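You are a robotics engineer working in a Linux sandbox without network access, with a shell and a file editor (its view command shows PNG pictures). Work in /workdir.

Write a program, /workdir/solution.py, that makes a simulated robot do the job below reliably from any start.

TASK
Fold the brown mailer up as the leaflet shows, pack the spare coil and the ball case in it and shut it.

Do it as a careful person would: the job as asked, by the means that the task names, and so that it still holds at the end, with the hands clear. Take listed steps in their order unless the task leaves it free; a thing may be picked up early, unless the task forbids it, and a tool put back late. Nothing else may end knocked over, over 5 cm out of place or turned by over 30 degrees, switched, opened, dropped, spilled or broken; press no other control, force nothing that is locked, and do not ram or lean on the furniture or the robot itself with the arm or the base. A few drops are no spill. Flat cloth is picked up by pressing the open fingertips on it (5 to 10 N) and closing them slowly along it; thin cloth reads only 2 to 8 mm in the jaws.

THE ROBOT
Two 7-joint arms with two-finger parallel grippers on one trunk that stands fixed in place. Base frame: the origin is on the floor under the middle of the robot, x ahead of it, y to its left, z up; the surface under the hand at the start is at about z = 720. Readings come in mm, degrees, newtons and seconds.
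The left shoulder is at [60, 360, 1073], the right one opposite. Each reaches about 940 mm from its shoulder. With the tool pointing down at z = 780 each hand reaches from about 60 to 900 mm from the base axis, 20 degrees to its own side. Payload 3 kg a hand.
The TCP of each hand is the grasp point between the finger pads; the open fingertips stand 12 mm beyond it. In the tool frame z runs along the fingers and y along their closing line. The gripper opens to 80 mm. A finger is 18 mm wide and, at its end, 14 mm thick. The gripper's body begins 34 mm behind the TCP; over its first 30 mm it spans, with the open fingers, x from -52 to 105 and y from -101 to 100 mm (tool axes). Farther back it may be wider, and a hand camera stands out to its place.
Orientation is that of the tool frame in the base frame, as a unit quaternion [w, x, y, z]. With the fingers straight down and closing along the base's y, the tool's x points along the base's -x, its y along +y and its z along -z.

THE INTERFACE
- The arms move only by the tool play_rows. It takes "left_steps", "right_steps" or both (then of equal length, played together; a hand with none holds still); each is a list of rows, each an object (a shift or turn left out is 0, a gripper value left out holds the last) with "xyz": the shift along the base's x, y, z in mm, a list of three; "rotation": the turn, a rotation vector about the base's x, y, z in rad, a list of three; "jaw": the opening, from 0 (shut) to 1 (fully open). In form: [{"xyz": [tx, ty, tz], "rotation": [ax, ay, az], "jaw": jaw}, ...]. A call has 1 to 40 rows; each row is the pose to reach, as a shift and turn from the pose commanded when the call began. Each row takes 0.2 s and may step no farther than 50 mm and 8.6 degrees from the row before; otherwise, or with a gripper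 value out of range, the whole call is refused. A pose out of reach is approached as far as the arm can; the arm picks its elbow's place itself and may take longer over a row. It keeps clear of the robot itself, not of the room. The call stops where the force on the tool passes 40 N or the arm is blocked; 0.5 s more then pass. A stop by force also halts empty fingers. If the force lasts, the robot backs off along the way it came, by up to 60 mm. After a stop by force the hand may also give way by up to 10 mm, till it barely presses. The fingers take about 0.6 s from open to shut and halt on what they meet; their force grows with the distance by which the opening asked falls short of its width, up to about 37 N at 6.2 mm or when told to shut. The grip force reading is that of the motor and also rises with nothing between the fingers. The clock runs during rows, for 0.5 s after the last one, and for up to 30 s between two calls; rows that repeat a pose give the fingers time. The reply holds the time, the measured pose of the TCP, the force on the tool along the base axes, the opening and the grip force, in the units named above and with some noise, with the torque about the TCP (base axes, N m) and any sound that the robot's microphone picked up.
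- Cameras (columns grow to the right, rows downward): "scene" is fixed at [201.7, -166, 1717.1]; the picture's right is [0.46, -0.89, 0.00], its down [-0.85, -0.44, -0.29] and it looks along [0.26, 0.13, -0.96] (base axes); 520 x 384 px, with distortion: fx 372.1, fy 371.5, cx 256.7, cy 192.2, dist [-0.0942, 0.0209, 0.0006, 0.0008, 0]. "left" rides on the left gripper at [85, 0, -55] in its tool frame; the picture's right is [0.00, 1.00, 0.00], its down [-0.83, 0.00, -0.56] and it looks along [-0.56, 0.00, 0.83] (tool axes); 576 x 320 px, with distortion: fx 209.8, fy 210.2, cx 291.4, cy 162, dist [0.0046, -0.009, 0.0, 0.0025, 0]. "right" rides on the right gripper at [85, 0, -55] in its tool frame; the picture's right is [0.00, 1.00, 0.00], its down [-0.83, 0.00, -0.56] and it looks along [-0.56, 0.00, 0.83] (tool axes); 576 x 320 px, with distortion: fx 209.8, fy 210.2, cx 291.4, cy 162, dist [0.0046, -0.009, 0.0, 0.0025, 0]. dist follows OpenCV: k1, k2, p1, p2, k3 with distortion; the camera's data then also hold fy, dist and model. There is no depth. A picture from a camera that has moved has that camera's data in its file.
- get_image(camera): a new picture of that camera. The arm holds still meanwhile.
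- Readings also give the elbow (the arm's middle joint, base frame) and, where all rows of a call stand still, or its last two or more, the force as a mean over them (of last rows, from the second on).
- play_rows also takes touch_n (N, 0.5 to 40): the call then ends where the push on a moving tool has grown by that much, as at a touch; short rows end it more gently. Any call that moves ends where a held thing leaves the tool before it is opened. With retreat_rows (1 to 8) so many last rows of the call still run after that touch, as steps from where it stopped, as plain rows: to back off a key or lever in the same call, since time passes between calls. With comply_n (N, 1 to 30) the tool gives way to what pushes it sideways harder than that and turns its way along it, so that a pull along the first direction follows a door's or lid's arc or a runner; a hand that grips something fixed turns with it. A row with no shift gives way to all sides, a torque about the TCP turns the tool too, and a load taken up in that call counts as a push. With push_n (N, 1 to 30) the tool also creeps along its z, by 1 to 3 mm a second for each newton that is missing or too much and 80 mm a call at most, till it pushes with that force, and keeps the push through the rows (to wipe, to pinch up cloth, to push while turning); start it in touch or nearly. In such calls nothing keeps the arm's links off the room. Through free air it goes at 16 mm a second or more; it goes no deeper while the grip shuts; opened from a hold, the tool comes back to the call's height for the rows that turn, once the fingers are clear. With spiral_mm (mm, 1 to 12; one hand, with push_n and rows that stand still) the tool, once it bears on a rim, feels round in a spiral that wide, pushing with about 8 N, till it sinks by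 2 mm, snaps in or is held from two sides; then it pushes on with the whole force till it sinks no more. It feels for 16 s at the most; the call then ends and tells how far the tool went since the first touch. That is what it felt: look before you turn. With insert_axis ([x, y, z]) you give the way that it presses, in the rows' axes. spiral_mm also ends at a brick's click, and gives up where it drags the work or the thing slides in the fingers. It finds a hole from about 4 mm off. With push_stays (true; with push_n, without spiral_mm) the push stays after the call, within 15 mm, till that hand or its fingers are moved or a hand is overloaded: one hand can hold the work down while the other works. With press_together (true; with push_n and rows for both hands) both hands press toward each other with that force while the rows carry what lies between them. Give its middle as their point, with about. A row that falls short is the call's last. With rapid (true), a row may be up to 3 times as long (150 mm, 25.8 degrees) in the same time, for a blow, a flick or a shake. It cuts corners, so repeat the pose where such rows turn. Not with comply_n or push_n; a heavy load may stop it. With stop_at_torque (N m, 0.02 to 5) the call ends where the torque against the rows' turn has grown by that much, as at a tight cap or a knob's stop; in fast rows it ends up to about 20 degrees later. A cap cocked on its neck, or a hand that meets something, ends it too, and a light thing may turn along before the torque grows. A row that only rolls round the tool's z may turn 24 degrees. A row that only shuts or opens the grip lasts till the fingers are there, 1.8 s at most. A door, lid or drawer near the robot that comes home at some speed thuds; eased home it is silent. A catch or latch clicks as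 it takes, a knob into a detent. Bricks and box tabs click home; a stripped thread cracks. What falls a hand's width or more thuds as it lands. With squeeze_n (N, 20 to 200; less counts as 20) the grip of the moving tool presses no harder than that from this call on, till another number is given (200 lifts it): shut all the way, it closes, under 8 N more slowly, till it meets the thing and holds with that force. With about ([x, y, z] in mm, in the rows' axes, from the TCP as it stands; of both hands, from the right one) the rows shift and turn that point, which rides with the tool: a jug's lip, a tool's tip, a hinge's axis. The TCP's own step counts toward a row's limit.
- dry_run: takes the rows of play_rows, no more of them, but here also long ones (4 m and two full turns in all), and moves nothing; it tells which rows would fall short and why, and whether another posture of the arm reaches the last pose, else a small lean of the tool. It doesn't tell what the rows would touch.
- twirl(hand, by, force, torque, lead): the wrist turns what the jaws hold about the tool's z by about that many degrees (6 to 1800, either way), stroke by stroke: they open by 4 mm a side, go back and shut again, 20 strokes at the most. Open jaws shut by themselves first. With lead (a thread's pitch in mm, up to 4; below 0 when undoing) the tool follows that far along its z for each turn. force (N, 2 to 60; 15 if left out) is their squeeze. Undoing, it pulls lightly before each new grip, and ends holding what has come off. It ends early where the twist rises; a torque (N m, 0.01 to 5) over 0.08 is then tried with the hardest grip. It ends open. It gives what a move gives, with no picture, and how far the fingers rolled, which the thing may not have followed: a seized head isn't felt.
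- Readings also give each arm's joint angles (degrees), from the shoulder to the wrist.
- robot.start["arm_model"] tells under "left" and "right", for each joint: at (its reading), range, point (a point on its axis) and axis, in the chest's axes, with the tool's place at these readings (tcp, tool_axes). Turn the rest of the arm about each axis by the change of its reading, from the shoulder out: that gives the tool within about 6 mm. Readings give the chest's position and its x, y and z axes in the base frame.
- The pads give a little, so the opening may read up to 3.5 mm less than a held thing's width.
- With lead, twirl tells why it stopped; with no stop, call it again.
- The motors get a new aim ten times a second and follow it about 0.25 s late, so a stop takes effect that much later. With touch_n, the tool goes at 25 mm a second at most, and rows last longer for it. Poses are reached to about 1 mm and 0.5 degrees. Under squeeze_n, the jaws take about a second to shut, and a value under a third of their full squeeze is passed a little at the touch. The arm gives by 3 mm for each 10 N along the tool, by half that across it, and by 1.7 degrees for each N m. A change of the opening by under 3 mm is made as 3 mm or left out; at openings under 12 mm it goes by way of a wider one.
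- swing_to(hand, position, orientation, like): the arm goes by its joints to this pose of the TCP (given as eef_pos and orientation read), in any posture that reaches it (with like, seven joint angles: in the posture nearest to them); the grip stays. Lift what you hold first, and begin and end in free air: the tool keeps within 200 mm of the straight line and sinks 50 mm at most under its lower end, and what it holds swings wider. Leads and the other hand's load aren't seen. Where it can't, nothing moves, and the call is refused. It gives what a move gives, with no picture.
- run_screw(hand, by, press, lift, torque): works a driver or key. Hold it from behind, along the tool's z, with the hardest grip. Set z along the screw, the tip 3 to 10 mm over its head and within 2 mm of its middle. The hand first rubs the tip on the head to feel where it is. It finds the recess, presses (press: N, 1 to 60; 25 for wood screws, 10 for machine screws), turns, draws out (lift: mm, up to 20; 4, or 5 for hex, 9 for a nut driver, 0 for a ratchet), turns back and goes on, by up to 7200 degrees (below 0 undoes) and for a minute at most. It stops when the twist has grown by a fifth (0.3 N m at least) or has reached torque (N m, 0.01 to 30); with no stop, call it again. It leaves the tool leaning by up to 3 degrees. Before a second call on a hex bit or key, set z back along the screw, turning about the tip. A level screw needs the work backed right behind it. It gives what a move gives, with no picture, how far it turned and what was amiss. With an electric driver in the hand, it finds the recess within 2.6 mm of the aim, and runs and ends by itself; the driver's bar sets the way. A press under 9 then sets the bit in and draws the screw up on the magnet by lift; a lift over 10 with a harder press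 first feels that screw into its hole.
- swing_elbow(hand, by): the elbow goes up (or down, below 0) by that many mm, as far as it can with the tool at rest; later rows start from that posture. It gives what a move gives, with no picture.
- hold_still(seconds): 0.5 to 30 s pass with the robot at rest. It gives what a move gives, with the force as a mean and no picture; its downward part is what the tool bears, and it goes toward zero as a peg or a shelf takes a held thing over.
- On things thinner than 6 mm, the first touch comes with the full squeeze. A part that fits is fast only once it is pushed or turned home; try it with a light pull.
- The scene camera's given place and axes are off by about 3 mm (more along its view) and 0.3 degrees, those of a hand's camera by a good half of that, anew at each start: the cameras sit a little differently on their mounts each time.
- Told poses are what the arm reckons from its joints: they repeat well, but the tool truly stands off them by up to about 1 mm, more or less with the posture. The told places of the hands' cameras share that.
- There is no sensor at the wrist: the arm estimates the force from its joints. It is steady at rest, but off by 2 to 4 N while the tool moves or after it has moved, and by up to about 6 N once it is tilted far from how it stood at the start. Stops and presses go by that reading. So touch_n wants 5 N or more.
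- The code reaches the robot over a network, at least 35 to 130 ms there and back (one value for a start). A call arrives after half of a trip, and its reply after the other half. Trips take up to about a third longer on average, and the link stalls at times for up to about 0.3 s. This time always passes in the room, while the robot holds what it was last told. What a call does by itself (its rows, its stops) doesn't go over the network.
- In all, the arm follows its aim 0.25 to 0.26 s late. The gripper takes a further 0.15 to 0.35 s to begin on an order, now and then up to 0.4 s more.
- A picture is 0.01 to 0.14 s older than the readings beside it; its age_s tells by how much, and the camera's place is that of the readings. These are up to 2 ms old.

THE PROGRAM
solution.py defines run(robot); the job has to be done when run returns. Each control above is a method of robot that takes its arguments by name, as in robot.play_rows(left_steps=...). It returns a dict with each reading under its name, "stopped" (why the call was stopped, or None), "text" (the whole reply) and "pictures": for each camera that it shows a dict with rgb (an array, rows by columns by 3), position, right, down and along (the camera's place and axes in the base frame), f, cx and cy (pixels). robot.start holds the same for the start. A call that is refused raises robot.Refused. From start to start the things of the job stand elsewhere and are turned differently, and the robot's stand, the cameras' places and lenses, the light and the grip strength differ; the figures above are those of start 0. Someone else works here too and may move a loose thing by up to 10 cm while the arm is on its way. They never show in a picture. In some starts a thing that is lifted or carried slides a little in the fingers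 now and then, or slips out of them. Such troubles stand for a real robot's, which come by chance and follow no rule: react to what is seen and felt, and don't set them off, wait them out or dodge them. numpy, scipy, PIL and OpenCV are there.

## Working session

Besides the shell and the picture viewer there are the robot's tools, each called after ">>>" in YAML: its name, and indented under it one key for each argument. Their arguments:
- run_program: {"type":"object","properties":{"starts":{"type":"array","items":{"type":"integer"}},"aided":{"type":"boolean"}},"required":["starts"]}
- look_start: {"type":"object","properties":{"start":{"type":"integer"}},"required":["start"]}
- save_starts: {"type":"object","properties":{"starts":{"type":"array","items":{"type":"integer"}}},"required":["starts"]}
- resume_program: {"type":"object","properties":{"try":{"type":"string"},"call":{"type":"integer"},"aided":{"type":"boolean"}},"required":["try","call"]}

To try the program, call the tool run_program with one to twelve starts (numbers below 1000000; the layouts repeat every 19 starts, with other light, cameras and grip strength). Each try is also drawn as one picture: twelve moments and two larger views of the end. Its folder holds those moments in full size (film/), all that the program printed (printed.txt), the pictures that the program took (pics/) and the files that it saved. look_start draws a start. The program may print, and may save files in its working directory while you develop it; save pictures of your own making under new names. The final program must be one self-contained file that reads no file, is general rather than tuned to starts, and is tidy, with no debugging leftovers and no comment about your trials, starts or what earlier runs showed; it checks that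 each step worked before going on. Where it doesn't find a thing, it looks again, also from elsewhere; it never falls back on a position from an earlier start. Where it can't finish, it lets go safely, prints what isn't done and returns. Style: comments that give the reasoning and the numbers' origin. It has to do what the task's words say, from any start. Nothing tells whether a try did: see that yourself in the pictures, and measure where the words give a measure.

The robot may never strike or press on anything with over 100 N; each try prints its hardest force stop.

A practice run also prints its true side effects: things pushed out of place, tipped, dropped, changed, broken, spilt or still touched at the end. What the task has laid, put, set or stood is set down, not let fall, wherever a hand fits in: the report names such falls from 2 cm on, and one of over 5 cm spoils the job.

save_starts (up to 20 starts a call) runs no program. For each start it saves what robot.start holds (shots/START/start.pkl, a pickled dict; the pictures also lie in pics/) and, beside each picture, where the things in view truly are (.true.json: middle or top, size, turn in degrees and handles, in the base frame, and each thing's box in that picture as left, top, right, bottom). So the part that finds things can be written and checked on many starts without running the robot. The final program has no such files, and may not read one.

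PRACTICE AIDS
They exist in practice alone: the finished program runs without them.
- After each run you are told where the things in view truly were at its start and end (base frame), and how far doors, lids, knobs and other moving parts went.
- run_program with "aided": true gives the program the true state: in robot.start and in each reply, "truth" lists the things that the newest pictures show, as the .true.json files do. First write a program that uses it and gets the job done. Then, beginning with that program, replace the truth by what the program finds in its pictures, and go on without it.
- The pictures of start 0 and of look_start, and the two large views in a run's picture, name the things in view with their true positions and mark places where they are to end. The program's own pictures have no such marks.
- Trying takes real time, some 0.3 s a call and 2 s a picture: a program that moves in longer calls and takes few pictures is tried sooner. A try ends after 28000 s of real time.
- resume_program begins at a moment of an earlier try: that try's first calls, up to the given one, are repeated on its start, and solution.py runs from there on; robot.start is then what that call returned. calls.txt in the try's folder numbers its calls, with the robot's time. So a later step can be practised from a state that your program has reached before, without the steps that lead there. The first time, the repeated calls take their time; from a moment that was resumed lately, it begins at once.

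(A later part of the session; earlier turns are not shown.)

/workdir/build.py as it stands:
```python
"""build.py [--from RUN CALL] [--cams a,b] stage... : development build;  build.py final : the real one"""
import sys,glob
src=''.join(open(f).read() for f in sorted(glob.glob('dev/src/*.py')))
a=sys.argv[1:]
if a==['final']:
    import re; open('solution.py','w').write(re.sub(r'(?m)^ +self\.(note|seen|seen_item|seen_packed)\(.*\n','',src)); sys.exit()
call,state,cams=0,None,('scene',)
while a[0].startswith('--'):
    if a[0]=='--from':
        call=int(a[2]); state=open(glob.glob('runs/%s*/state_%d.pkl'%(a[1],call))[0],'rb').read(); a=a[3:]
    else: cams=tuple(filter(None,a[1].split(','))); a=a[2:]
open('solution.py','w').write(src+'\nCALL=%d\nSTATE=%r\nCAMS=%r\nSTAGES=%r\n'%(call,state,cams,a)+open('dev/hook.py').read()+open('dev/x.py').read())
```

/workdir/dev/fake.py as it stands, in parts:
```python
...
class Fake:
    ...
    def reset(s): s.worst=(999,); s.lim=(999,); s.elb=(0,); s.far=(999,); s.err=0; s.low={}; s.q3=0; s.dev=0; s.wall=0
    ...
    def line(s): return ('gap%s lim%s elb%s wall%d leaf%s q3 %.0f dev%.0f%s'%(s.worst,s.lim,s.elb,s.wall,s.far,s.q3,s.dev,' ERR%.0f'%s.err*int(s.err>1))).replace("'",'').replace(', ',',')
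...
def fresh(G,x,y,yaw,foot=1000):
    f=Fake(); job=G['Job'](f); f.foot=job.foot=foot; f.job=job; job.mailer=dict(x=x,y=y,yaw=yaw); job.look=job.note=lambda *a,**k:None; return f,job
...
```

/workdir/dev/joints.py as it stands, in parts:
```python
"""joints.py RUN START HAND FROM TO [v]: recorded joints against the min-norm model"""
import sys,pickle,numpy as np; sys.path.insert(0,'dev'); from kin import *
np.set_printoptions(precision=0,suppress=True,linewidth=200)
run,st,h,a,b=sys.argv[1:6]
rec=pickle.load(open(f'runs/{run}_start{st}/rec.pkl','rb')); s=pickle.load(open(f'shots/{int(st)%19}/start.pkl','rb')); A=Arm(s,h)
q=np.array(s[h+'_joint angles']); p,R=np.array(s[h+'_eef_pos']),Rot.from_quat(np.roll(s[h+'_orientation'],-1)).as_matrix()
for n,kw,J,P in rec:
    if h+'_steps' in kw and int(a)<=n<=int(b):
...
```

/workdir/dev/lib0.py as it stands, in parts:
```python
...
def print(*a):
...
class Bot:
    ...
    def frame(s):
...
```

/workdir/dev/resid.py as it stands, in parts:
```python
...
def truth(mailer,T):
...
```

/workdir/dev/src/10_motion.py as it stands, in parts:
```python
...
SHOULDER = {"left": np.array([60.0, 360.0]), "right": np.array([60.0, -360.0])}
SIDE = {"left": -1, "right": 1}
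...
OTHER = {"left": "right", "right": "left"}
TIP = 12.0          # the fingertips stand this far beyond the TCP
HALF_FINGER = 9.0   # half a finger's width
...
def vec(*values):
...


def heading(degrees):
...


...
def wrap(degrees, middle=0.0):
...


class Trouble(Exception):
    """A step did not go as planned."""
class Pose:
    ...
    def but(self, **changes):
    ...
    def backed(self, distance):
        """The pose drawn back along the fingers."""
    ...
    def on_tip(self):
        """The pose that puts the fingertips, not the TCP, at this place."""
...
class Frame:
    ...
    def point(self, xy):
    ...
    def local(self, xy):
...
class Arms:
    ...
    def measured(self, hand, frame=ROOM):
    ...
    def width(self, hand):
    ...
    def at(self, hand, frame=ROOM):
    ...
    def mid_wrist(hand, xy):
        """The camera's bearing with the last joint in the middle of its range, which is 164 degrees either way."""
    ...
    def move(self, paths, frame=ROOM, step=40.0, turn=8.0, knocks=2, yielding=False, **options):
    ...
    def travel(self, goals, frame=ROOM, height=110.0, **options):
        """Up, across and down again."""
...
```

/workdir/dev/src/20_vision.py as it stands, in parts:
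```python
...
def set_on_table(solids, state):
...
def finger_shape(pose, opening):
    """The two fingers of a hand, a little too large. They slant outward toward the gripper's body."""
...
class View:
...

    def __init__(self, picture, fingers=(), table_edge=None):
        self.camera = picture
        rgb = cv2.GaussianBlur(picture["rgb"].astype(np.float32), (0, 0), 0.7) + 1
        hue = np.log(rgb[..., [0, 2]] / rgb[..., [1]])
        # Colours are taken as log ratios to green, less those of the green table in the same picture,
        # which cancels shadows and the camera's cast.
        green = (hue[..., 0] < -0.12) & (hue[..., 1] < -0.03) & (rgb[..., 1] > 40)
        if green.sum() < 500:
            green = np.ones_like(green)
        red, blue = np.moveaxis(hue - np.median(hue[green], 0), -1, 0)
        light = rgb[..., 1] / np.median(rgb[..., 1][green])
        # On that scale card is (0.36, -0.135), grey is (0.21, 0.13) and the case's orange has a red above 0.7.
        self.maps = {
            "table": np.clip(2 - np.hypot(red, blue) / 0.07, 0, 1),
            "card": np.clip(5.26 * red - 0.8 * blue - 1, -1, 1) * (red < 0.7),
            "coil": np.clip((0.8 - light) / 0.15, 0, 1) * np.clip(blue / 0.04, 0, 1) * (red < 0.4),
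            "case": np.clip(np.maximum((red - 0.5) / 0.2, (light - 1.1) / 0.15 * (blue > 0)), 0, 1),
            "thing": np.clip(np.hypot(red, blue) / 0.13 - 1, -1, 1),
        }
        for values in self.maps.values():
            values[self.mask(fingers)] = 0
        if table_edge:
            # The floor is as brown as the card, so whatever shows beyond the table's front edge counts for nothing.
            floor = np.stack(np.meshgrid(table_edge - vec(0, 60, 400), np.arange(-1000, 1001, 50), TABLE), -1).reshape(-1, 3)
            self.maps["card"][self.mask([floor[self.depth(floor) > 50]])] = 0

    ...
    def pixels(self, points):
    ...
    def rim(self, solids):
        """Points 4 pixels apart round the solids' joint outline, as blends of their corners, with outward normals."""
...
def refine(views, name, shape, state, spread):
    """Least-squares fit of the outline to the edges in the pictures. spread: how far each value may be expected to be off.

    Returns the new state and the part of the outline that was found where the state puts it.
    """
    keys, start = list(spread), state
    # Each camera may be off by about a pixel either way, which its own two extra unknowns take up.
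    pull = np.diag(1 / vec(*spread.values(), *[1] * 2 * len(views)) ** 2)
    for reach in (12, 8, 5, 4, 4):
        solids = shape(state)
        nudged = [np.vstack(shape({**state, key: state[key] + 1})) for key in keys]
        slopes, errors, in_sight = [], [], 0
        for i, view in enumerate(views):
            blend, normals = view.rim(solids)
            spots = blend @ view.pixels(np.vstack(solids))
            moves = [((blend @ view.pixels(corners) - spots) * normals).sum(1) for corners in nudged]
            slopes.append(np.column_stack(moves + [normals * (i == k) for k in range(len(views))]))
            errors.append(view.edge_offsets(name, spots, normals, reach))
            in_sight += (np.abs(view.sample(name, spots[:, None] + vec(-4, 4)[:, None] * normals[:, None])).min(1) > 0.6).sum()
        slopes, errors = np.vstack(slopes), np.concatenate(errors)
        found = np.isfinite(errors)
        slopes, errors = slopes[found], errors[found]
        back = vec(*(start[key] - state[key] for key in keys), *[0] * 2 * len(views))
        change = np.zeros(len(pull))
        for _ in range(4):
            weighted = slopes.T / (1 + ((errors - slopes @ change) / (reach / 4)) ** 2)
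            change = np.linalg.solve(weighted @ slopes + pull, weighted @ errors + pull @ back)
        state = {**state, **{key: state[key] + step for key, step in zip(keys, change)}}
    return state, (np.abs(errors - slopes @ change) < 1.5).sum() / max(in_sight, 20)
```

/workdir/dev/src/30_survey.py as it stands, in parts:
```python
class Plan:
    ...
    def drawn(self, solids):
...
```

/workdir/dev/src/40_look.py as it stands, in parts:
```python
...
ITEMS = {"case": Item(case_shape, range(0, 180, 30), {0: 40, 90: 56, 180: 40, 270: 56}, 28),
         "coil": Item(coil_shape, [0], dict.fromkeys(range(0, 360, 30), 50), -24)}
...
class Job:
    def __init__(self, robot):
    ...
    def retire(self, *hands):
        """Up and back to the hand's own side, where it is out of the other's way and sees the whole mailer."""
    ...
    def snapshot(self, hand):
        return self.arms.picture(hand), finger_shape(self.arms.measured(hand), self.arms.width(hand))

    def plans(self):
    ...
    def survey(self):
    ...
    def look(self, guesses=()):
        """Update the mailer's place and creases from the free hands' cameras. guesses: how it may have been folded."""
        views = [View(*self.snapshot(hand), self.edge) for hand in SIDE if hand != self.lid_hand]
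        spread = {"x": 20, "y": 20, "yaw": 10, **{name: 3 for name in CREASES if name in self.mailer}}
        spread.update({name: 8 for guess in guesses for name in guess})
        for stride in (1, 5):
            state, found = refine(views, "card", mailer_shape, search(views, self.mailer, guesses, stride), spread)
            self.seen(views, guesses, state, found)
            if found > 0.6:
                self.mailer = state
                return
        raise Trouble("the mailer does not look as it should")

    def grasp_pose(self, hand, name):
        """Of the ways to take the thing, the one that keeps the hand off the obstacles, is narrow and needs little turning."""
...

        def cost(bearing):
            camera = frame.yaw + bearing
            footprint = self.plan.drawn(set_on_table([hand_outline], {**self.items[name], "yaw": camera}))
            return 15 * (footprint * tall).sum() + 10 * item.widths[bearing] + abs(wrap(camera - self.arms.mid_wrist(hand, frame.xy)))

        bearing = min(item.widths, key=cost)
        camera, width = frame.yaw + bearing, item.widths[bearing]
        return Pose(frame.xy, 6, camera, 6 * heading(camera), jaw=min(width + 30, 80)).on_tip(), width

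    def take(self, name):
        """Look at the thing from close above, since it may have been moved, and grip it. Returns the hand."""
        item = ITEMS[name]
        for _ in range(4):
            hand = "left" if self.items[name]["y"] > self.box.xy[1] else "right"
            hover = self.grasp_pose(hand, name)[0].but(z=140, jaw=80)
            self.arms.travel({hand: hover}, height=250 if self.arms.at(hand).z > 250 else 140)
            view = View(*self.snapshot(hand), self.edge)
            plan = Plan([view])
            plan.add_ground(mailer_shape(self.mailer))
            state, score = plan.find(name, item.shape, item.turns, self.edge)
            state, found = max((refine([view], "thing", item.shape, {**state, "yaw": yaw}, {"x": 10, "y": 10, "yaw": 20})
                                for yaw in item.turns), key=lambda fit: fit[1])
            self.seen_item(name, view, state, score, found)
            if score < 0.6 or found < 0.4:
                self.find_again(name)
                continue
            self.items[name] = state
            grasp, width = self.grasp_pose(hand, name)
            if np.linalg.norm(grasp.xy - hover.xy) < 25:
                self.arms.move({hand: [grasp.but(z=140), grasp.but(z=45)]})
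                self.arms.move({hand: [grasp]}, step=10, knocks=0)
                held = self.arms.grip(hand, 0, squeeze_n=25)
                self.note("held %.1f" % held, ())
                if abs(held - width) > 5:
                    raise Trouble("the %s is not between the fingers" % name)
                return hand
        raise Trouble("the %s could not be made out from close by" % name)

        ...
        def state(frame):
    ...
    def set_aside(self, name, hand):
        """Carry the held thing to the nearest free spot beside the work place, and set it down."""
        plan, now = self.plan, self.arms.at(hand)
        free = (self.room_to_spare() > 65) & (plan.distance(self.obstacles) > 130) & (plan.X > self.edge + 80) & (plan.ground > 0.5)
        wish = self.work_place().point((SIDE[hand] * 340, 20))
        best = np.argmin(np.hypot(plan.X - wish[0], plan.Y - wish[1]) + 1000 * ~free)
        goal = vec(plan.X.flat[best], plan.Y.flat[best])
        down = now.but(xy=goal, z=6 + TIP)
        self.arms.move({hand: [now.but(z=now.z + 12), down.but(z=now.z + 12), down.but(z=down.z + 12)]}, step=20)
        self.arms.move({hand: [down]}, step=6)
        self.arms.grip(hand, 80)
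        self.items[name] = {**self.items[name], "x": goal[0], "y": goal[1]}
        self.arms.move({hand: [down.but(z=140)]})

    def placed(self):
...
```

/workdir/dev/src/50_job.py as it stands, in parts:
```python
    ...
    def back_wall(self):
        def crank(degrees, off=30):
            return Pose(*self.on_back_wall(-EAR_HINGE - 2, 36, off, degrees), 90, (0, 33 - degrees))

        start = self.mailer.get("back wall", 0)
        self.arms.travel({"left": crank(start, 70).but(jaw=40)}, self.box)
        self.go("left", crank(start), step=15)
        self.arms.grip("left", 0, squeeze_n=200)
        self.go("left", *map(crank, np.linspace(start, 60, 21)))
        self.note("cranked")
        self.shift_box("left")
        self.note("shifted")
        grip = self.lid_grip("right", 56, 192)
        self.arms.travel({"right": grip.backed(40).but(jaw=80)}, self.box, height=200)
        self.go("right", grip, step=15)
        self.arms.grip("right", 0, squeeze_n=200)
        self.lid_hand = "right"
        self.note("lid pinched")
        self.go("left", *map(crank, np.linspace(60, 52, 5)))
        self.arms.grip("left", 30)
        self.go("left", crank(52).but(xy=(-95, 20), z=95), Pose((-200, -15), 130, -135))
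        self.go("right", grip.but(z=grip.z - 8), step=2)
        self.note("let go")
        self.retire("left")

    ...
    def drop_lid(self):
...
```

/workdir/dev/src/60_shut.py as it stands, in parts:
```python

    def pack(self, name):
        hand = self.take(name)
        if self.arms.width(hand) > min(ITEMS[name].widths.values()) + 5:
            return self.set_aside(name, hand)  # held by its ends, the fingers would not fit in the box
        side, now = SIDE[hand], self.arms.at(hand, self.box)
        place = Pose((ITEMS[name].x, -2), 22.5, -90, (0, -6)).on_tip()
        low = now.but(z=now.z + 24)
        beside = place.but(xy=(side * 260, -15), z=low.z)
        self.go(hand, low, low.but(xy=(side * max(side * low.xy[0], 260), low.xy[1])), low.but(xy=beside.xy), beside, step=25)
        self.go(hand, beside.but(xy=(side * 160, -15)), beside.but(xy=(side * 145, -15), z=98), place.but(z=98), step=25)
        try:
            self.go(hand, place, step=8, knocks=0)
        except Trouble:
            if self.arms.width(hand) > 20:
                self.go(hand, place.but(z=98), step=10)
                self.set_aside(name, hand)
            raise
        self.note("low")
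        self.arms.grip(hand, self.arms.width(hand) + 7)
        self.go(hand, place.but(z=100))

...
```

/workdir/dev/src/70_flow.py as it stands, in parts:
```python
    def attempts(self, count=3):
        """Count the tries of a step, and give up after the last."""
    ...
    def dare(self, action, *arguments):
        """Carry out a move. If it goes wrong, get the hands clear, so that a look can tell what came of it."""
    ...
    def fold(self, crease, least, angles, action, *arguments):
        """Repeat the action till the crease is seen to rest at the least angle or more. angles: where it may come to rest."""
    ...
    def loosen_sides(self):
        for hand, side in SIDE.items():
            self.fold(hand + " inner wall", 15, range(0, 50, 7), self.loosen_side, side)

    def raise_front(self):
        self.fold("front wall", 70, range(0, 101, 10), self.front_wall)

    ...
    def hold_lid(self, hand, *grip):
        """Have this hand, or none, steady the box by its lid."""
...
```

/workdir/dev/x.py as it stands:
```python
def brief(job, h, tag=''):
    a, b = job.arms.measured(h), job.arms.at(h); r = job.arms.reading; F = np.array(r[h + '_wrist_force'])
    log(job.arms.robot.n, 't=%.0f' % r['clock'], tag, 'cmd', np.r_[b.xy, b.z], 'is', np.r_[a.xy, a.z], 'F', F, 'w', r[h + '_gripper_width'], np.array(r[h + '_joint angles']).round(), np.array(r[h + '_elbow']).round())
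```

View /workdir/a.png

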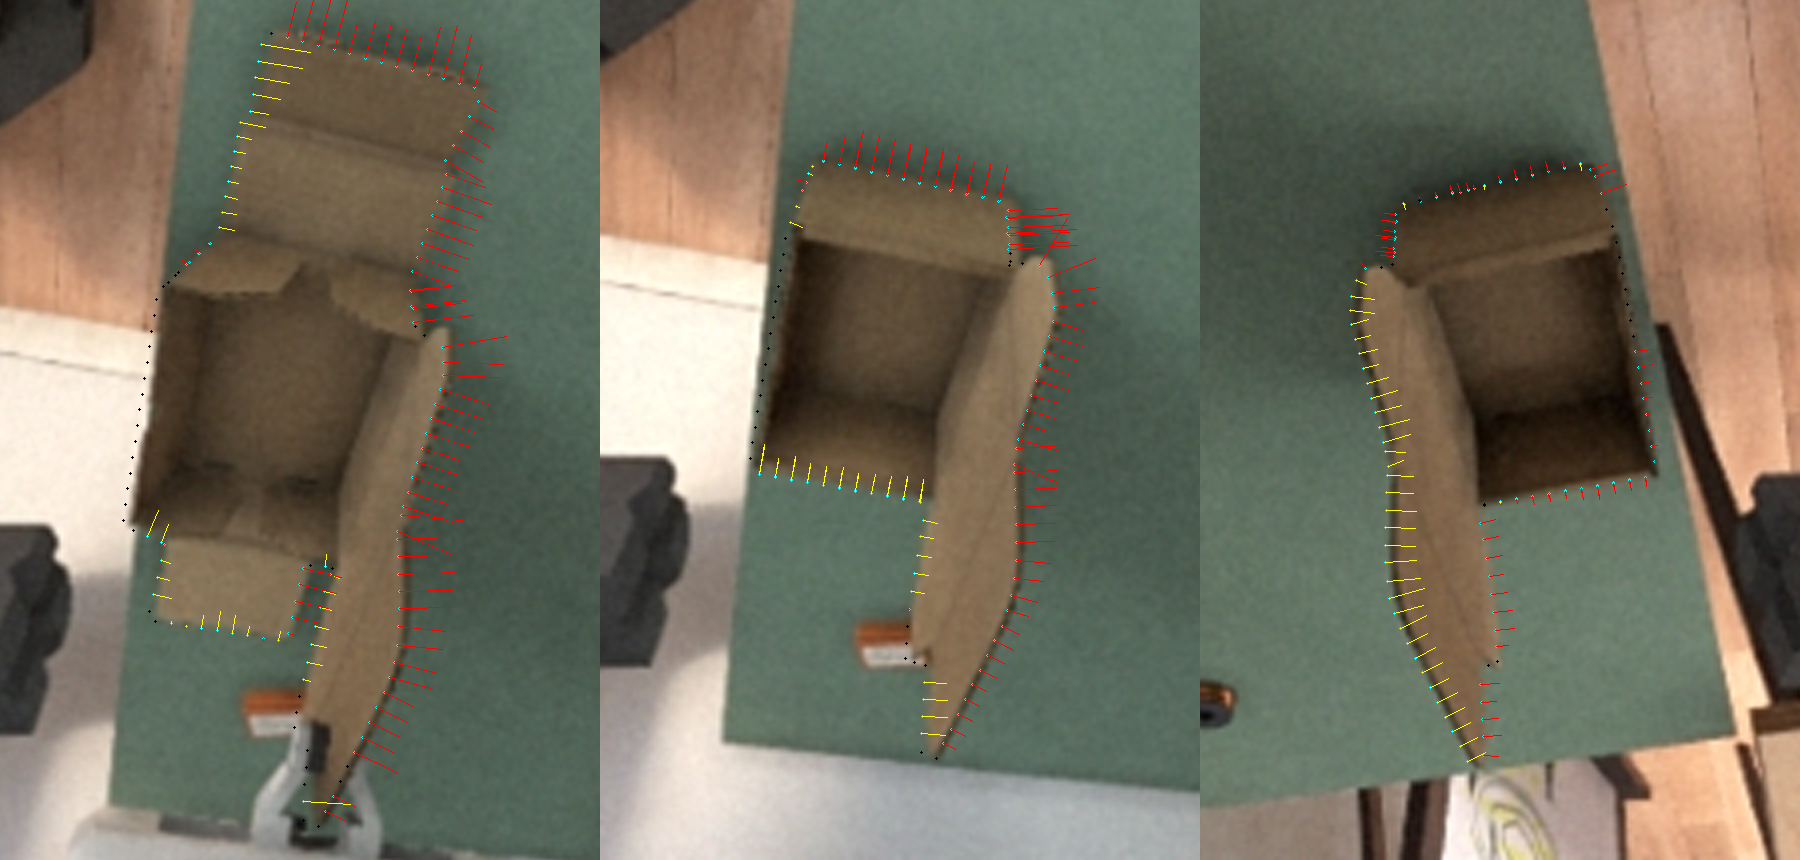

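```bash
cd /workdir && python3 - <<'E'
import sys; sys.path.insert(0,'dev'); from ed import sub
sub('20_vision.py',
('''    def __init__(self, picture, fingers=(), table_edge=None):
        self.camera = picture
''','''    def __init__(self, picture, fingers, hand, table_edge=None):
        self.camera, self.hand = picture, hand
'''),
('''    keys, start = list(spread), state
    # Each camera may be off by about a pixel either way, which its own two extra unknowns take up.
    pull = np.diag(1 / vec(*spread.values(), *[1] * 2 * len(views)) ** 2)
''','''    def corners(view, state):
        return view.pixels(np.vstack(shape(state))) + [state.get((view.hand, axis), 0) for axis in "uv"]

    keys, start = list(spread), state
    pull = np.diag(1 / vec(*spread.values()) ** 2)
'''),
('''        solids = shape(state)
        nudged = [np.vstack(shape({**state, key: state[key] + 1})) for key in keys]
        slopes, errors, in_sight = [], [], 0
        for i, view in enumerate(views):
            blend, normals = view.rim(solids)
            spots = blend @ view.pixels(np.vstack(solids))
            moves = [((blend @ view.pixels(corners) - spots) * normals).sum(1) for corners in nudged]
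            slopes.append(np.column_stack(moves + [normals * (i == k) for k in range(len(views))]))
''','''        slopes, errors, in_sight = [], [], 0
        for view in views:
            blend, normals = view.rim(shape(state))
            spots = blend @ corners(view, state)
            nudged = [blend @ corners(view, {**state, key: state[key] + 1}) for key in keys]
            slopes.append(((nudged - spots) * normals).sum(-1).T)
'''),
('''for key in keys), *[0] * 2 * len(views))''','''for key in keys))'''))
sub('40_look.py',
('''finger_shape(self.arms.measured(hand), self.arms.width(hand))
''','''finger_shape(self.arms.measured(hand), self.arms.width(hand)), hand
'''),
('''        spread.update({name: 8 for guess in guesses for name in guess})
''','''        spread.update({name: 8 for guess in guesses for name in guess})
        if not self.laid_out:
            # Each camera sits askew by about a pixel. The flat blank, seen from both sides, shows by how much.
            self.mailer.update(dict.fromkeys(CAMERA_SHIFTS, 0))
            spread.update(dict.fromkeys(CAMERA_SHIFTS, 1))
'''),
('''PIVOT =''','''CAMERA_SHIFTS = [(hand, axis) for hand in SIDE for axis in "uv"]
PIVOT ='''))
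E
cat > dev/chain.py <<'E'
"""chain.py FIRST.pkl LOOK.pkl... : learn the shifts on the first, then refit the others"""
import sys,pickle,numpy as np; sys.path.insert(0,'dev'); from resid import G,truth
np.set_printoptions(precision=1,suppress=True)
def load(fn):
    snaps,edge,mailer,guesses,T=pickle.load(open(fn,'rb'))
    return [G['View'](s[0],s[1],'left' if s[0]['position'][1]>mailer['y'] else 'right',edge) for s in snaps],mailer,guesses,T
def fit(fn,extra,spread0):
    views,mailer,guesses,T=load(fn); mailer={**mailer,**extra}
    if 'back wall' in mailer:
        for k in('lid','tuck flap','left wing','right wing'): mailer.setdefault(k,0)
    spread={'x':20,'y':20,'yaw':10,**{n:3 for n in G['CREASES'] if n in mailer},**spread0,**{n:8 for g in guesses for n in g}}
    st,found=G['refine'](views,'card',G['mailer_shape'],G['search'](views,mailer,guesses,1),spread); tr=truth(st,T)
    print(fn[-22:],len(views),'%.2f'%found,np.r_[G['frame_of'](st).local((tr['x'],tr['y'])),G['wrap'](tr['yaw']-st['yaw'])] if 'brown mailer' in T else '',' '.join('%s=%.0f/%.0f'%(''.join(w[0] for w in k.split()),st[k],tr[k]) for k in G['CREASES'] if k in st and abs(st[k]-tr[k])>3)); return st
S=G['CAMERA_SHIFTS']; st=fit(sys.argv[1],dict.fromkeys(S,0),dict.fromkeys(S,1)); sh={k:st[k] for k in S}; print(np.array(list(sh.values())))
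for fn in sys.argv[2:]: fit(fn,sh,{})
E
python3 dev/chain.py runs/068_start16/look_046.pkl runs/068_start16/look_{088,120,177,234}.pkl runs/069_start16/look_*.pkl;  python3 dev/chain.py runs/068_start7/look_0{3,4}*.pkl runs/068_start7/look_{1,2}*.pkl; python3 dev/chain.py runs/068_start17/look_033.pkl runs/068_start17/look_1*.pkl
```

```text
8_start16/look_046.pkl 2 1.07 [ 0.7 -0.5 -0.5] 
[ 1.2 -0.6  0.6  0.1]
8_start16/look_088.pkl 2 1.04 [ 0.2 -0.1  0.4] 
8_start16/look_120.pkl 2 1.00 [-0.1 -0.1 -0.5] 
8_start16/look_177.pkl 2 1.02 [ 0.2 -0.7  0.4] 
8_start16/look_234.pkl 2 1.00 [ 0.8 -0.4  0.1] rfe=82/93
9_start16/look_254.pkl 1 0.76 [-0.2 -0.5 -0.2] bw=48/40 rfe=85/93 riw=33/28
9_start16/look_267.pkl 1 1.03 [ 2.6 -1.   0.2] l=3/7 rfe=85/93 riw=32/28
9_start16/look_328.pkl 1 1.05 [ 1.7 -3.1  0.1] fw=77/88 bw=92/89 l=-1/3 lwt=85/81 liw=95/98 rfe=85/92
9_start16/look_336.pkl 2 1.03 [ 1.6 -1.5  0.1] lfe=78/89 lwt=85/81 liw=95/98 rfe=85/92
9_start16/look_342.pkl 1 1.05 [-0.9 -2.2  0.6] lfe=78/89 lwt=85/81 liw=95/98 rfe=85/92
9_start16/look_373.pkl 1 1.03 [-0.7 -1.7  0.5] lwt=85/80 liw=95/99 rbe=84/90 rwt=85/79 riw=95/100
9_start16/look_381.pkl 2 1.00 [ 1.  -1.8  0.5] lfe=79/90 lwt=85/80 liw=95/99 rwt=85/79 riw=95/100
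9_start16/look_397.pkl 2 1.00 [ 0.8 -1.8  0.5] lwt=85/80 liw=95/99 rwt=85/79 riw=95/100
68_start7/look_035.pkl 2 1.03 [-0.3 -1.9  0.2] 
[-0.3  0.   0.8  0.3]
8_start17/look_033.pkl 2 1.05 [ 0.  -1.9  0.2] 
[-2.3 -0.8 -0.5 -0.6]
8_start17/look_106.pkl 2 1.01 [ 0.8 -0.5  0.1] 
8_start17/look_134.pkl 2 0.99 [ 0.8 -0.8  0.2] lbe=91/87
8_start17/look_161.pkl 2 1.00 [ 0.8 -1.5  0.1] lbe=90/87
8_start17/look_180.pkl 2 1.00 [ 0.3 -1.5  0.1] lfe=33/81 lbe=90/87
8_start17/look_199.pkl 2 1.00 [ 1.3 -1.1  0.1] lfe=46/91 lbe=91/87Traceback (most recent call last):
  File "/workdir/dev/chain.py", line 15, in <module>
    for fn in sys.argv[2:]: fit(fn,sh,{})
                            ~~~^^^^^^^^^^
  File "/workdir/dev/chain.py", line 8, in fit
    views,mailer,guesses,T=load(fn); mailer={**mailer,**extra}
                           ~~~~^^^^
  File "/workdir/dev/chain.py", line 5, in load
    snaps,edge,mailer,guesses,T=pickle.load(open(fn,'rb'))
                                            ~~~~^^^^^^^^^
FileNotFoundError: [Errno 2] No such file or directory: 'runs/068_start7/look_04*.pkl'
```

```bash
cd /workdir && python3 - <<'E'
import sys; sys.path.insert(0,'dev'); from ed import sub
sub('40_look.py',
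('''        def cost(bearing):
            camera = frame.yaw + bearing
            footprint = self.plan.drawn(set_on_table([hand_outline], {**self.items[name], "yaw": camera}))
            return 15 * (footprint * tall).sum() + 10 * item.widths[bearing] + abs(wrap(camera - self.arms.mid_wrist(hand, frame.xy)))

        bearing = min(item.widths, key=cost)
        camera, width = frame.yaw + bearing, item.widths[bearing]
        return Pose(frame.xy, 6, camera, 6 * heading(camera), jaw=min(width + 30, 80)).on_tip(), width
''','''        # An upright hand reaches 770 mm from its shoulder, and 3.5 mm farther for each degree that it leans back.
        home = SHOULDER[hand] - frame.xy
        back = home * np.clip((np.linalg.norm(home) - 745) / 3.5, 0, 33) / np.linalg.norm(home)

        def cost(bearing):
            camera = frame.yaw + bearing
            footprint = self.plan.drawn(set_on_table([hand_outline], {**self.items[name], "yaw": camera}))
            turn = abs(wrap(camera - self.arms.mid_wrist(hand, frame.xy)))
            return 15 * (footprint * tall).sum() + 40 * abs(back @ heading(camera + 90)) + 10 * item.widths[bearing] + turn

        bearing = min(item.widths, key=cost)
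        camera, width = frame.yaw + bearing, item.widths[bearing]
        lean = back @ heading(camera) if np.linalg.norm(back) > 3 else PACK_LEAN
        return self.at_table(frame.xy, camera, lean * heading(camera)).but(jaw=min(width + 30, 80)), width

    @staticmethod
    def at_table(xy, camera, lean):
        """The pose with the fingertips at this spot and their lowest edge 5 mm above the table."""
        return Pose(xy, 5 + HALF_FINGER * np.sin(np.radians(np.linalg.norm(lean))), camera, lean).on_tip()
'''),
('''.grasp_pose(hand, name)[0].but(z=140, jaw=80)''','''.grasp_pose(hand, name)[0].backed(125).but(jaw=80)'''),
('''height=250 if self.arms.at(hand).z > 250 else 140)''','''height=250 if self.arms.at(hand).z > 250 else hover.z)'''),
('''            if np.linalg.norm(grasp.xy - hover.xy) < 25:
                self.arms.move({hand: [grasp.but(z=140), grasp.but(z=45)]})
''','''            if np.linalg.norm(grasp.backed(125).xy - hover.xy) < 25:
                self.arms.move({hand: [grasp.backed(125), grasp.backed(30)]})
'''),
('''        down = now.but(xy=goal, z=6 + TIP)
''','''        down = self.at_table(goal, now.camera, now.lean)
'''),
('''PIVOT =''','''PACK_LEAN = 6.0
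PIVOT ='''))
sub('60_shut.py',
('''        if self.arms.width(hand) > min(ITEMS[name].widths.values()) + 5:
            return self.set_aside(name, hand)  # held by its ends, the fingers would not fit in the box
        side, now = SIDE[hand], self.arms.at(hand, self.box)
        place = Pose((ITEMS[name].x, -2), 22.5, -90, (0, -6)).on_tip()
''','''        side, now = SIDE[hand], self.arms.at(hand, self.box)
        if self.arms.width(hand) > min(ITEMS[name].widths.values()) + 5 or abs(now.lean @ heading(now.camera) - PACK_LEAN) > 4:
            # With this grip the hand would not fit in the box, so the thing is first put where it can be taken anew.
            self.set_aside(name, hand)
            return self.pack(name)
        place = Pose((ITEMS[name].x, -2), 22.5, -90, (0, -PACK_LEAN)).on_tip()
'''))
sub('50_job.py',
('''        self.lid_hand = "right"
''','''        self.lid_hand = "right"
        self.mailer.update(dict.fromkeys(("lid", "tuck flap", "left wing", "right wing"), 0))
'''))
E
grep -n "def lay_out" -A20 dev/src/70_flow.py
```

```text
27:    def lay_out(self):
28-        self.survey()
29-        for _ in self.attempts(8):
30-            blocking = [name for name in ITEMS if self.in_the_way(name)]
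31-            try:
32-                if blocking:
33-                    self.set_aside(blocking[0], self.take(blocking[0]))
34-                elif not self.placed():
35-                    self.slide_blank()
36-                self.retire()
37-                self.look()
38-            except Trouble as trouble:
39-                print("Trouble: %s." % trouble)
40-                self.note("trouble: %s" % trouble)
41-                self.back_off()
42-                self.survey()
43-            if self.placed() and not any(map(self.in_the_way, ITEMS)):
44-                self.laid_out = True
45-                return
46-
47-    def loosen_sides(self):
```

```bash
cd /workdir && python3 - <<'E'
import sys; sys.path.insert(0,'dev'); from ed import sub
sub('60_shut.py',
('''    def pack(self, name):
        hand = self.take(name)
        side, now = SIDE[hand], self.arms.at(hand, self.box)
        if self.arms.width(hand) > min(ITEMS[name].widths.values()) + 5 or abs(now.lean @ heading(now.camera) - PACK_LEAN) > 4:
            # With this grip the hand would not fit in the box, so the thing is first put where it can be taken anew.
            self.set_aside(name, hand)
            return self.pack(name)
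''','''    def take_for_packing(self, name):
        """A grip that is too wide or too slanting for the box serves to put the thing where it can be taken anew."""
        for _ in range(2):
            hand = self.take(name)
            now, narrow = self.arms.at(hand), self.arms.width(hand) < min(ITEMS[name].widths.values()) + 5
            if narrow and abs(now.lean @ heading(now.camera) - PACK_LEAN) < 4:
                return hand
            self.set_aside(name, hand)
        raise Trouble("the %s could not be taken the right way" % name)

    def pack(self, name):
        hand = self.take_for_packing(name)
        side, now = SIDE[hand], self.arms.at(hand, self.box)
'''))
sub('70_flow.py',
('''                self.survey()
            if self.placed() and''','''                self.survey()
                continue
            if self.placed() and'''))
E
cat > /tmp/far.py <<'E'
import sys; sys.path.insert(0,'dev'); import fake, numpy as np
G=fake.load()
for name,xy,yaw in (('coil',(893,382),0),('coil',(920,300),0),('coil',(840,420),0),('case',(795,-177),18),('case',(860,-200),50),('case',(860,-200),100)):
    f,job=fake.fresh(G,524,30,-92,1000); job.laid_out=True; job.edge=450; job.retire(); f.reset()
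    job.plan=G['Plan'].__new__(G['Plan']); job.plan.ground=np.ones(job.plan.X.shape); job.obstacles=job.plan.X>1000
    job.items={name:dict(x=xy[0],y=xy[1],yaw=yaw)}; hand='left' if xy[1]>0 else 'right'
    g,w=job.grasp_pose(hand,name); job.arms.travel({hand:g.backed(125)},height=250); job.arms.move({hand:[g.backed(30),g]}); q=f.q[hand].copy(); job.set_aside(name,hand)
    g2,w=job.grasp_pose(hand,name); job.arms.travel({hand:g2.backed(125)},height=140); job.arms.move({hand:[g2.backed(30),g2]})
    print(name,xy,'cam %.0f lean'%g.camera,g.lean,w,q,f.line(),job.items[name])
E
python3 /tmp/far.py; python3 - <<'E'
import pickle; s=pickle.load(open('/workdir/shots/7/start.pkl','rb')); print(s['arm_model']['left']['range'],s['arm_model']['right']['range'])
E
```

```text
coil (893, 382) cam 180 lean [-25.   0.] 50 [ 2. 72. -5. 62. 11. 21. -8.] gap(259,hub/hub,5) lim(12,lq6,8) elb(-353,5) wall-390 leaf(88,fing,6) q3 13 dev0 {'x': np.float64(605.0), 'y': np.float64(360.0), 'yaw': 0}
coil (920, 300) cam 180 lean [-33.   0.] 50 [ 7. 78. -6. 53.  4. 16.  4.] gap(259,hub/hub,5) lim(-1,lq6,8) elb(-353,5) wall-390 leaf(68,fing,6) q3 35 dev0 {'x': np.float64(605.0), 'y': np.float64(360.0), 'yaw': 0}
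coil (840, 420) cam 180 lean [-11.   0.] 50 [  0.  65.  -7.  69.  11.  36. -10.] gap(259,hub/hub,5) lim(34,lq2,6) elb(-353,5) wall-390 leaf(128,fing,6) q3 12 dev0 {'x': np.float64(605.0), 'y': np.float64(360.0), 'yaw': 0}
case (795, -177) cam 198 lean [-3. -1.] 40 [17. 63. -4. 70.  5. 43. -7.] gap(252,hub/hub,5) lim(34,rq4,11) elb(-353,5) wall-429 leaf(163,fing,6) q3 5 dev0 {'x': np.float64(580.0), 'y': np.float64(-320.0), 'yaw': 18}
case (860, -200) cam 230 lean [-10. -12.] 40 [ 10.  74.  -1.  53.  17.  43. -51.] gap(259,hub/hub,5) lim(25,rq2,6) elb(-392,8) wall-444 leaf(92,palm,6) q3 19 dev0 {'x': np.float64(580.0), 'y': np.float64(-320.0), 'yaw': 50}
case (860, -200) cam 190 lean [-20.  -4.] 40 [14. 69. -4. 65.  6. 26. -1.] gap(258,hub/hub,5) lim(17,rq6,8) elb(-421,12) wall-482 leaf(114,fing,6) q3 31 dev0 {'x': np.float64(580.0), 'y': np.float64(-320.0), 'yaw': 100}
[[-164.0, 164.0], [-99.0, 99.0], [-164.0, 164.0], [6.0, 174.0], [-164.0, 164.0], [-33.0, 179.0], [-209.0, 119.0]] [[-164.0, 164.0], [-99.0, 99.0], [-164.0, 164.0], [6.0, 174.0], [-164.0, 164.0], [-33.0, 179.0], [-209.0, 119.0]]
```

```bash
cd /workdir && python3 dev/joints.py 069 16 left 403 405 | cut -c1-100; python3 dev/joints.py 068 16 right 239 242 | cut -c1-100
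python3 - <<'E'
import sys; sys.path.insert(0,'dev'); from ed import sub
sub('40_look.py',
('''        # An upright hand reaches 770 mm from its shoulder, and 3.5 mm farther for each degree that it leans back.
''','''        # An upright hand reaches 790 mm from its shoulder, and 4 mm farther for each degree that it leans back.
'''),
('''np.clip((np.linalg.norm(home) - 745) / 3.5, 0, 33)''','''np.clip((np.linalg.norm(home) - 760) / 4, 0, 30)'''),
('''point((SIDE[hand] * 340, 20))
''','''point((SIDE[hand] * 340, 20))
        wish[0] -= 5 * min(now.lean[0] + PACK_LEAN, 0)  # a hand that leans back cannot come as near
'''))
E
python3 /tmp/far.py
```

```text
403 [877. 378. 976.] real [ -1.  68.  -5.  26.   8.  82. -37.] [ 384.  371. 1116.] model [ -6.  79. 
405 [ 871.  380. 1013.] real [ -2.  66.  -0.  24.   3.  85. -36.] [ 382.  372. 1129.] model [ -3.  6
239 [760. -60. 924.] real [  8.  74.  12.  29.  32.  96. -64.] [ 380. -295. 1085.] model [ -3.  72. 
242 [762. -67. 930.] real [  7.  74.  16.  27.  29.  97. -63.] [ 380. -298. 1082.] model [ 29. 121. 
coil (893, 382) cam 180 lean [-18.   0.] 50 [ 2. 75. -6. 53. 10. 34. -6.] gap(259,hub/hub,5) lim(24,lq2,6) elb(-353,5) wall-390 leaf(87,fing,6) q3 9 dev0 {'x': np.float64(665.0), 'y': np.float64(360.0), 'yaw': 0}
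coil (920, 300) cam 180 lean [-25.   0.] 50 [ 7. 82. -6. 42.  5. 31.  3.] gap(259,hub/hub,5) lim(17,lq2,6) elb(-353,5) wall-390 leaf(66,fing,6) q3 16 dev0 {'x': np.float64(700.0), 'y': np.float64(360.0), 'yaw': 0}
coil (840, 420) cam 180 lean [-6.  0.] 50 [ 0. 68. -8. 61. 11. 46. -9.] gap(259,hub/hub,5) lim(31,lq2,6) elb(-353,5) wall-390 leaf(127,fing,6) q3 13 dev0 {'x': np.float64(605.0), 'y': np.float64(360.0), 'yaw': 0}
case (795, -177) cam 198 lean [-6. -2.] 40 [16. 62. -3. 73.  5. 39. -7.] gap(252,hub/hub,5) lim(34,rq4,11) elb(-353,5) wall-429 leaf(163,fing,6) q3 5 dev0 {'x': np.float64(580.0), 'y': np.float64(-320.0), 'yaw': 18}
case (860, -200) cam 230 lean [-7. -8.] 40 [ 11.  78.  -2.  44.  12.  51. -46.] gap(259,hub/hub,5) lim(21,rq2,6) elb(-365,8) wall-429 leaf(90,palm,6) q3 9 dev0 {'x': np.float64(585.0), 'y': np.float64(-320.0), 'yaw': 50}
case (860, -200) cam 190 lean [-14.  -2.] 40 [14. 72. -5. 57.  6. 38. -1.] gap(257,hub/hub,5) lim(27,rq2,6) elb(-395,12) wall-452 leaf(113,fing,6) q3 18 dev0 {'x': np.float64(620.0), 'y': np.float64(-320.0), 'yaw': 100}
```

```bash
cd /workdir && python3 build.py --from 069 402 'job.mailer.update(zip(CAMERA_SHIFTS,(1.2,-.6,.6,.1)));job.mailer.update(dict.fromkeys(("lid", "tuck flap", "left wing", "right wing"), 0))' '8:11'; tail -3 runs/069_start16/calls.txt | cut -c1-150
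```

```text
406 787.3 s get_image
407 787.4 s get_image
408 787.5 s get_image
```

>>> resume_program:
  try: "069_start16"
  call: 402
  aided: true

```text
start 16: the program ran to its end; ended at 941 s after 78 calls; force stops 0; side effects: spares flap is still touched; picture: runs/070_start16/film.png
truly, at the start (base frame, mm): brown mailer middle [635.0, -32.0, 721.0], turned 71.0 degrees; spare coil middle [893.0, 382.0, 729.0], turned 63.0 degrees; brown mailer inside top [631.0, -31.0, 723.0], turned 71.0 degrees; ball case middle [795.0, -177.0, 729.0], turned -162.0 degrees; brown mailer left inner wall middle [574.0, -208.0, 721.0], turned to 0.0 degrees (shut 90.0, open 0.0); brown mailer left wall top middle [585.0, -177.0, 721.0], turned to 0.0 degrees (shut 90.0, open 0.0); brown mailer left back ear middle [523.0, -108.0, 721.0], turned to 0.0 degrees (shut 90.0, open 0.0); brown mailer left outer wall middle [596.0, -145.0, 721.0], turned to -0.0 degrees (shut 90.0, open 0.0); brown mailer left lid wing middle [447.0, -72.0, 721.0], turned to 0.0 degrees (shut 90.0, open 0.0); brown mailer left front ear middle [677.0, -161.0, 721.0], turned to -0.0 degrees (shut 90.0, open 0.0); brown mailer back wall middle [557.0, -5.0, 721.0], turned to -0.0 degrees (shut 90.0, open 0.0); brown mailer lid middle [480.0, 22.0, 721.0], turned to -0.0 degrees (shut 90.0, open 0.0); brown mailer front wall middle [713.0, -59.0, 721.0], turned to 0.0 degrees (shut 90.0, open 0.0); brown mailer tuck flap middle [407.0, 47.0, 721.0], turned to -0.0 degrees (shut 90.0, open 0.0)
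truly, at the end (base frame, mm): brown mailer middle [520.0, 34.0, 721.0], turned -93.0 degrees; spare coil middle [524.0, 60.0, 732.0], turned 115.0 degrees; brown mailer inside top [524.0, 34.0, 723.0], turned -93.0 degrees; ball case middle [523.0, 6.0, 732.0], turned -179.0 degrees; brown mailer tuck flap middle [576.0, 32.0, 911.0], turned to 1.7 degrees (shut 90.0, open 0.0); brown mailer lid middle [575.0, 32.0, 833.0], turned to -1.3 degrees (shut 90.0, open 0.0); brown mailer right lid wing middle [570.0, -67.0, 834.0], turned to 0.1 degrees (shut 90.0, open 0.0); brown mailer left lid wing middle [556.0, 109.0, 834.0], turned to 92.1 degrees (shut 90.0, open 0.0); brown mailer right wall top middle [516.0, -51.0, 783.0], turned to 78.9 degrees (shut 90.0, open 0.0); brown mailer back wall middle [573.0, 32.0, 752.0], turned to 89.6 degrees (shut 90.0, open 0.0); brown mailer right inner wall middle [516.0, -47.0, 754.0], turned to 100.3 degrees (shut 90.0, open 0.0); brown mailer left wall top middle [524.0, 120.0, 783.0], turned to 80.3 degrees (shut 90.0, open 0.0); brown mailer front wall middle [468.0, 37.0, 752.0], turned to 89.6 degrees (shut 90.0, open 0.0); brown mailer left inner wall middle [524.0, 116.0, 754.0], turned to 98.9 degrees (shut 90.0, open 0.0); brown mailer left outer wall middle [524.0, 123.0, 752.0], turned to 89.6 degrees (shut 90.0, open 0.0); brown mailer left front ear middle [495.0, 121.0, 751.0], turned to 89.5 degrees (shut 90.0, open 0.0)
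truly, parts that move: brown mailer left inner wall turns from 90 (shut) to 0 (open) degrees: 0 at the start, 0 to 124.8 on the way, 98.9 at the end; brown mailer left wall top turns from 90 (shut) to 0 (open) degrees: 0 at the start, -0.7 to 81.9 on the way, 80.3 at the end; brown mailer left back ear turns from 90 (shut) to 0 (open) degrees: 0 at the start, 0 to 91.2 on the way, 89.5 at the end; brown mailer left outer wall turns from 90 (shut) to 0 (open) degrees: -0 at the start, -5.7 to 90.5 on the way, 89.6 at the end; brown mailer left lid wing turns from 90 (shut) to 0 (open) degrees: 0 at the start, -1.5 to 154 on the way, 92.1 at the end; brown mailer left front ear turns from 90 (shut) to 0 (open) degrees: -0 at the start, -0 to 90 on the way, 89.5 at the end; brown mailer back wall turns from 90 (shut) to 0 (open) degrees: -0 at the start, -0.1 to 90.2 on the way, 89.6 at the end; brown mailer lid turns from 90 (shut) to 0 (open) degrees: -0 at the start, -4.3 to 7.2 on the way, -1.3 at the end
```

```bash
cd /workdir && cut -c1-240 runs/070_start16/log.txt; cat runs/070_start16/printed.txt; python3 dev/see.py $(ls runs/070_start16/look_*.pkl | tail -3 | head -1)
```

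```text
== call 402 after job.mailer.update(zip(CAMERA_SHIFTS,(1.2,-.6,.6,.1)));job.mailer.update(dict.fromkeys(("lid", "tuck flap", "left wing", "right wing"), 0))
404 ITEM coil 1.00 0.88 (893 385 10) err(-0.0 -3.3 53)
407 t=791 held 49.0:  || l(-364 351 19) e(0 0 0) F(1 0 -1) w49 | 
413 ITEM coil 0.87 0.90 (666 363 7) err(-1.0 -3.3 57)
416 t=805 held 49.4:  || l(-334 128 18) e(0 0 0) F(0 -2 -2) w49 | 
420 t=814 low: box(4 -3 0)  || l(-25 -3 34) e(-1 0 0) F(1 0 -3) w49 | 
427 t=822 LOOK 1.02 (523 34 -93) err(0.4 -1.5 0.6) lfe=80/90
429 PACKED coil 0.69 [-25.8   1.3  12.    0. ]
== call 432 after 8
437 t=837 lid taken: box(0 -3 0)  || r(30 53 199) e(0 1 5) F(-5 -1 9) w3 | 
438 t=837 LOOK 0.99 (521 36 -93) err(1.9 -1.2 -0.2)
441 t=845 broken: box(2 -1 1) llw=30 || l(-130 41 136) e(0 1 0) F(1 2 -4) w0 | r(31 54 199) e(0 1 4) F(-3 -3 10) w3 | 
444 t=862 over: box(2 -1 1) llw=153 || l(-48 20 136) e(0 0 0) F(0 -1 -3) w0 | r(31 55 199) e(0 1 4) F(-4 -1 10) w3 | 
450 t=871 wing: box(2 -1 1) llw=91 || r(31 55 199) e(0 1 4) F(-3 -2 9) w3 | 
451 t=871 LOOK 1.02 (522 36 -93) err(1.9 -1.7 0.6) lw=20/91
454 t=879 broken: box(2 -2 1)  || l(-130 40 136) e(0 0 0) F(2 0 -3) w0 | r(31 54 199) e(0 1 4) F(-4 -2 8) w3 | 
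457 t=897 over: box(2 -2 0) llw=153 || l(-48 19 136) e(0 0 0) F(1 -2 -3) w0 | r(31 55 199) e(0 1 4) F(-2 -1 9) w3 | 
463 t=906 wing: box(2 -2 0) llw=92 || r(31 54 199) e(0 1 4) F(-4 -1 10) w3 | 
464 t=906 LOOK 1.03 (522 36 -93) err(2.2 -2.0 -0.3) lw=20/92
467 t=914 broken: box(2 -2 0)  || l(-130 40 136) e(-1 0 0) F(2 -1 -3) w0 | r(32 54 199) e(0 1 4) F(-3 0 11) w3 | 
470 t=931 over: box(2 -2 0) llw=154 || l(-49 20 136) e(0 0 0) F(-1 -1 -3) w0 | r(32 54 199) e(0 1 4) F(-3 0 10) w3 | 
476 t=940 wing: box(2 -2 0) llw=92 || r(31 54 199) e(0 1 4) F(-3 0 10) w3 | 
477 t=940 LOOK 1.04 (522 36 -93) err(2.3 -1.7 -0.3) lw=20/92
TROUBLE it did not work in 3 tries
480 t=940 trouble: box(2 -2 0)  || r(31 54 199) e(0 1 4) F(-3 0 10) w3 | 
{'left wing': 0} [4900]
{'left wing': 10} [5059]
{'left wing': 20} [5152]
{'left wing': 30} [5152]
{'left wing': 40} [5151]
{'left wing': 50} [5151]
{'left wing': 60} [5151]
{'left wing': 70} [5151]
{'left wing': 80} [5151]
{'left wing': 90} [5151]
{'left wing': 100} [5151]
```

View /workdir/a.png

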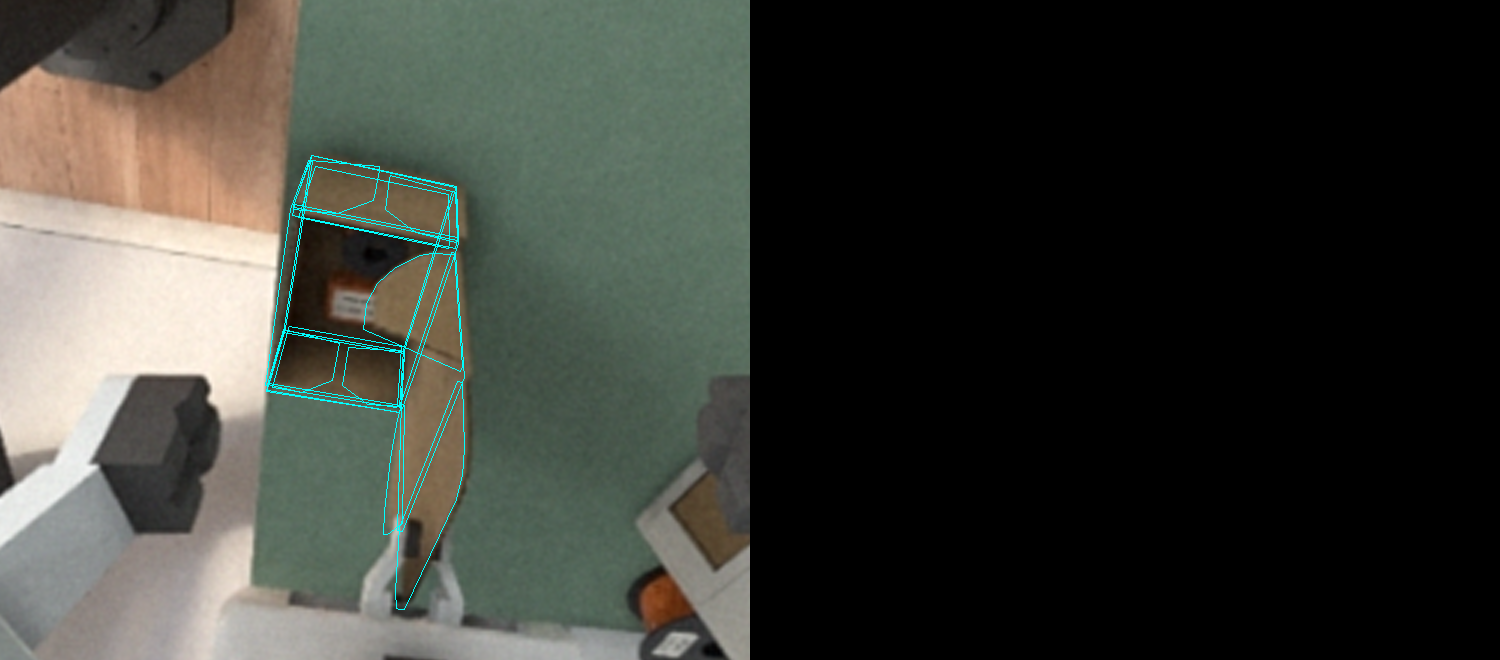

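```bash
cd /workdir && python3 - <<'E'
import sys; sys.path.insert(0,'dev'); from ed import sub
sub('70_flow.py',
('''        for hand, side in SIDE.items():
            self.hold_lid(OTHER[hand], 30, 198)
            self.fold(hand + " wing", 80, range(0, 101, 10), self.wing, side)
        self.hold_lid(None)
''','''        """A wing's angle shows only from the other side, so both are judged when both hands are free again."""
        angles = (92, 75, 55, 30, 0)
        for _ in self.attempts():
            for hand, side in SIDE.items():
                if self.mailer[hand + " wing"] < 82:
                    self.hold_lid(OTHER[hand], 30, 198)
                    if self.dare(self.wing, side):
                        self.mailer[hand + " wing"] = angles[0]
            self.drop_lid()
            self.look([{"left wing": left, "right wing": right} for left in angles for right in angles])
            if min(self.mailer[hand + " wing"] for hand in SIDE) >= 82:
                return
'''))
E
python3 build.py --from 070 432 '9:11'
```

```text
(no output)
```

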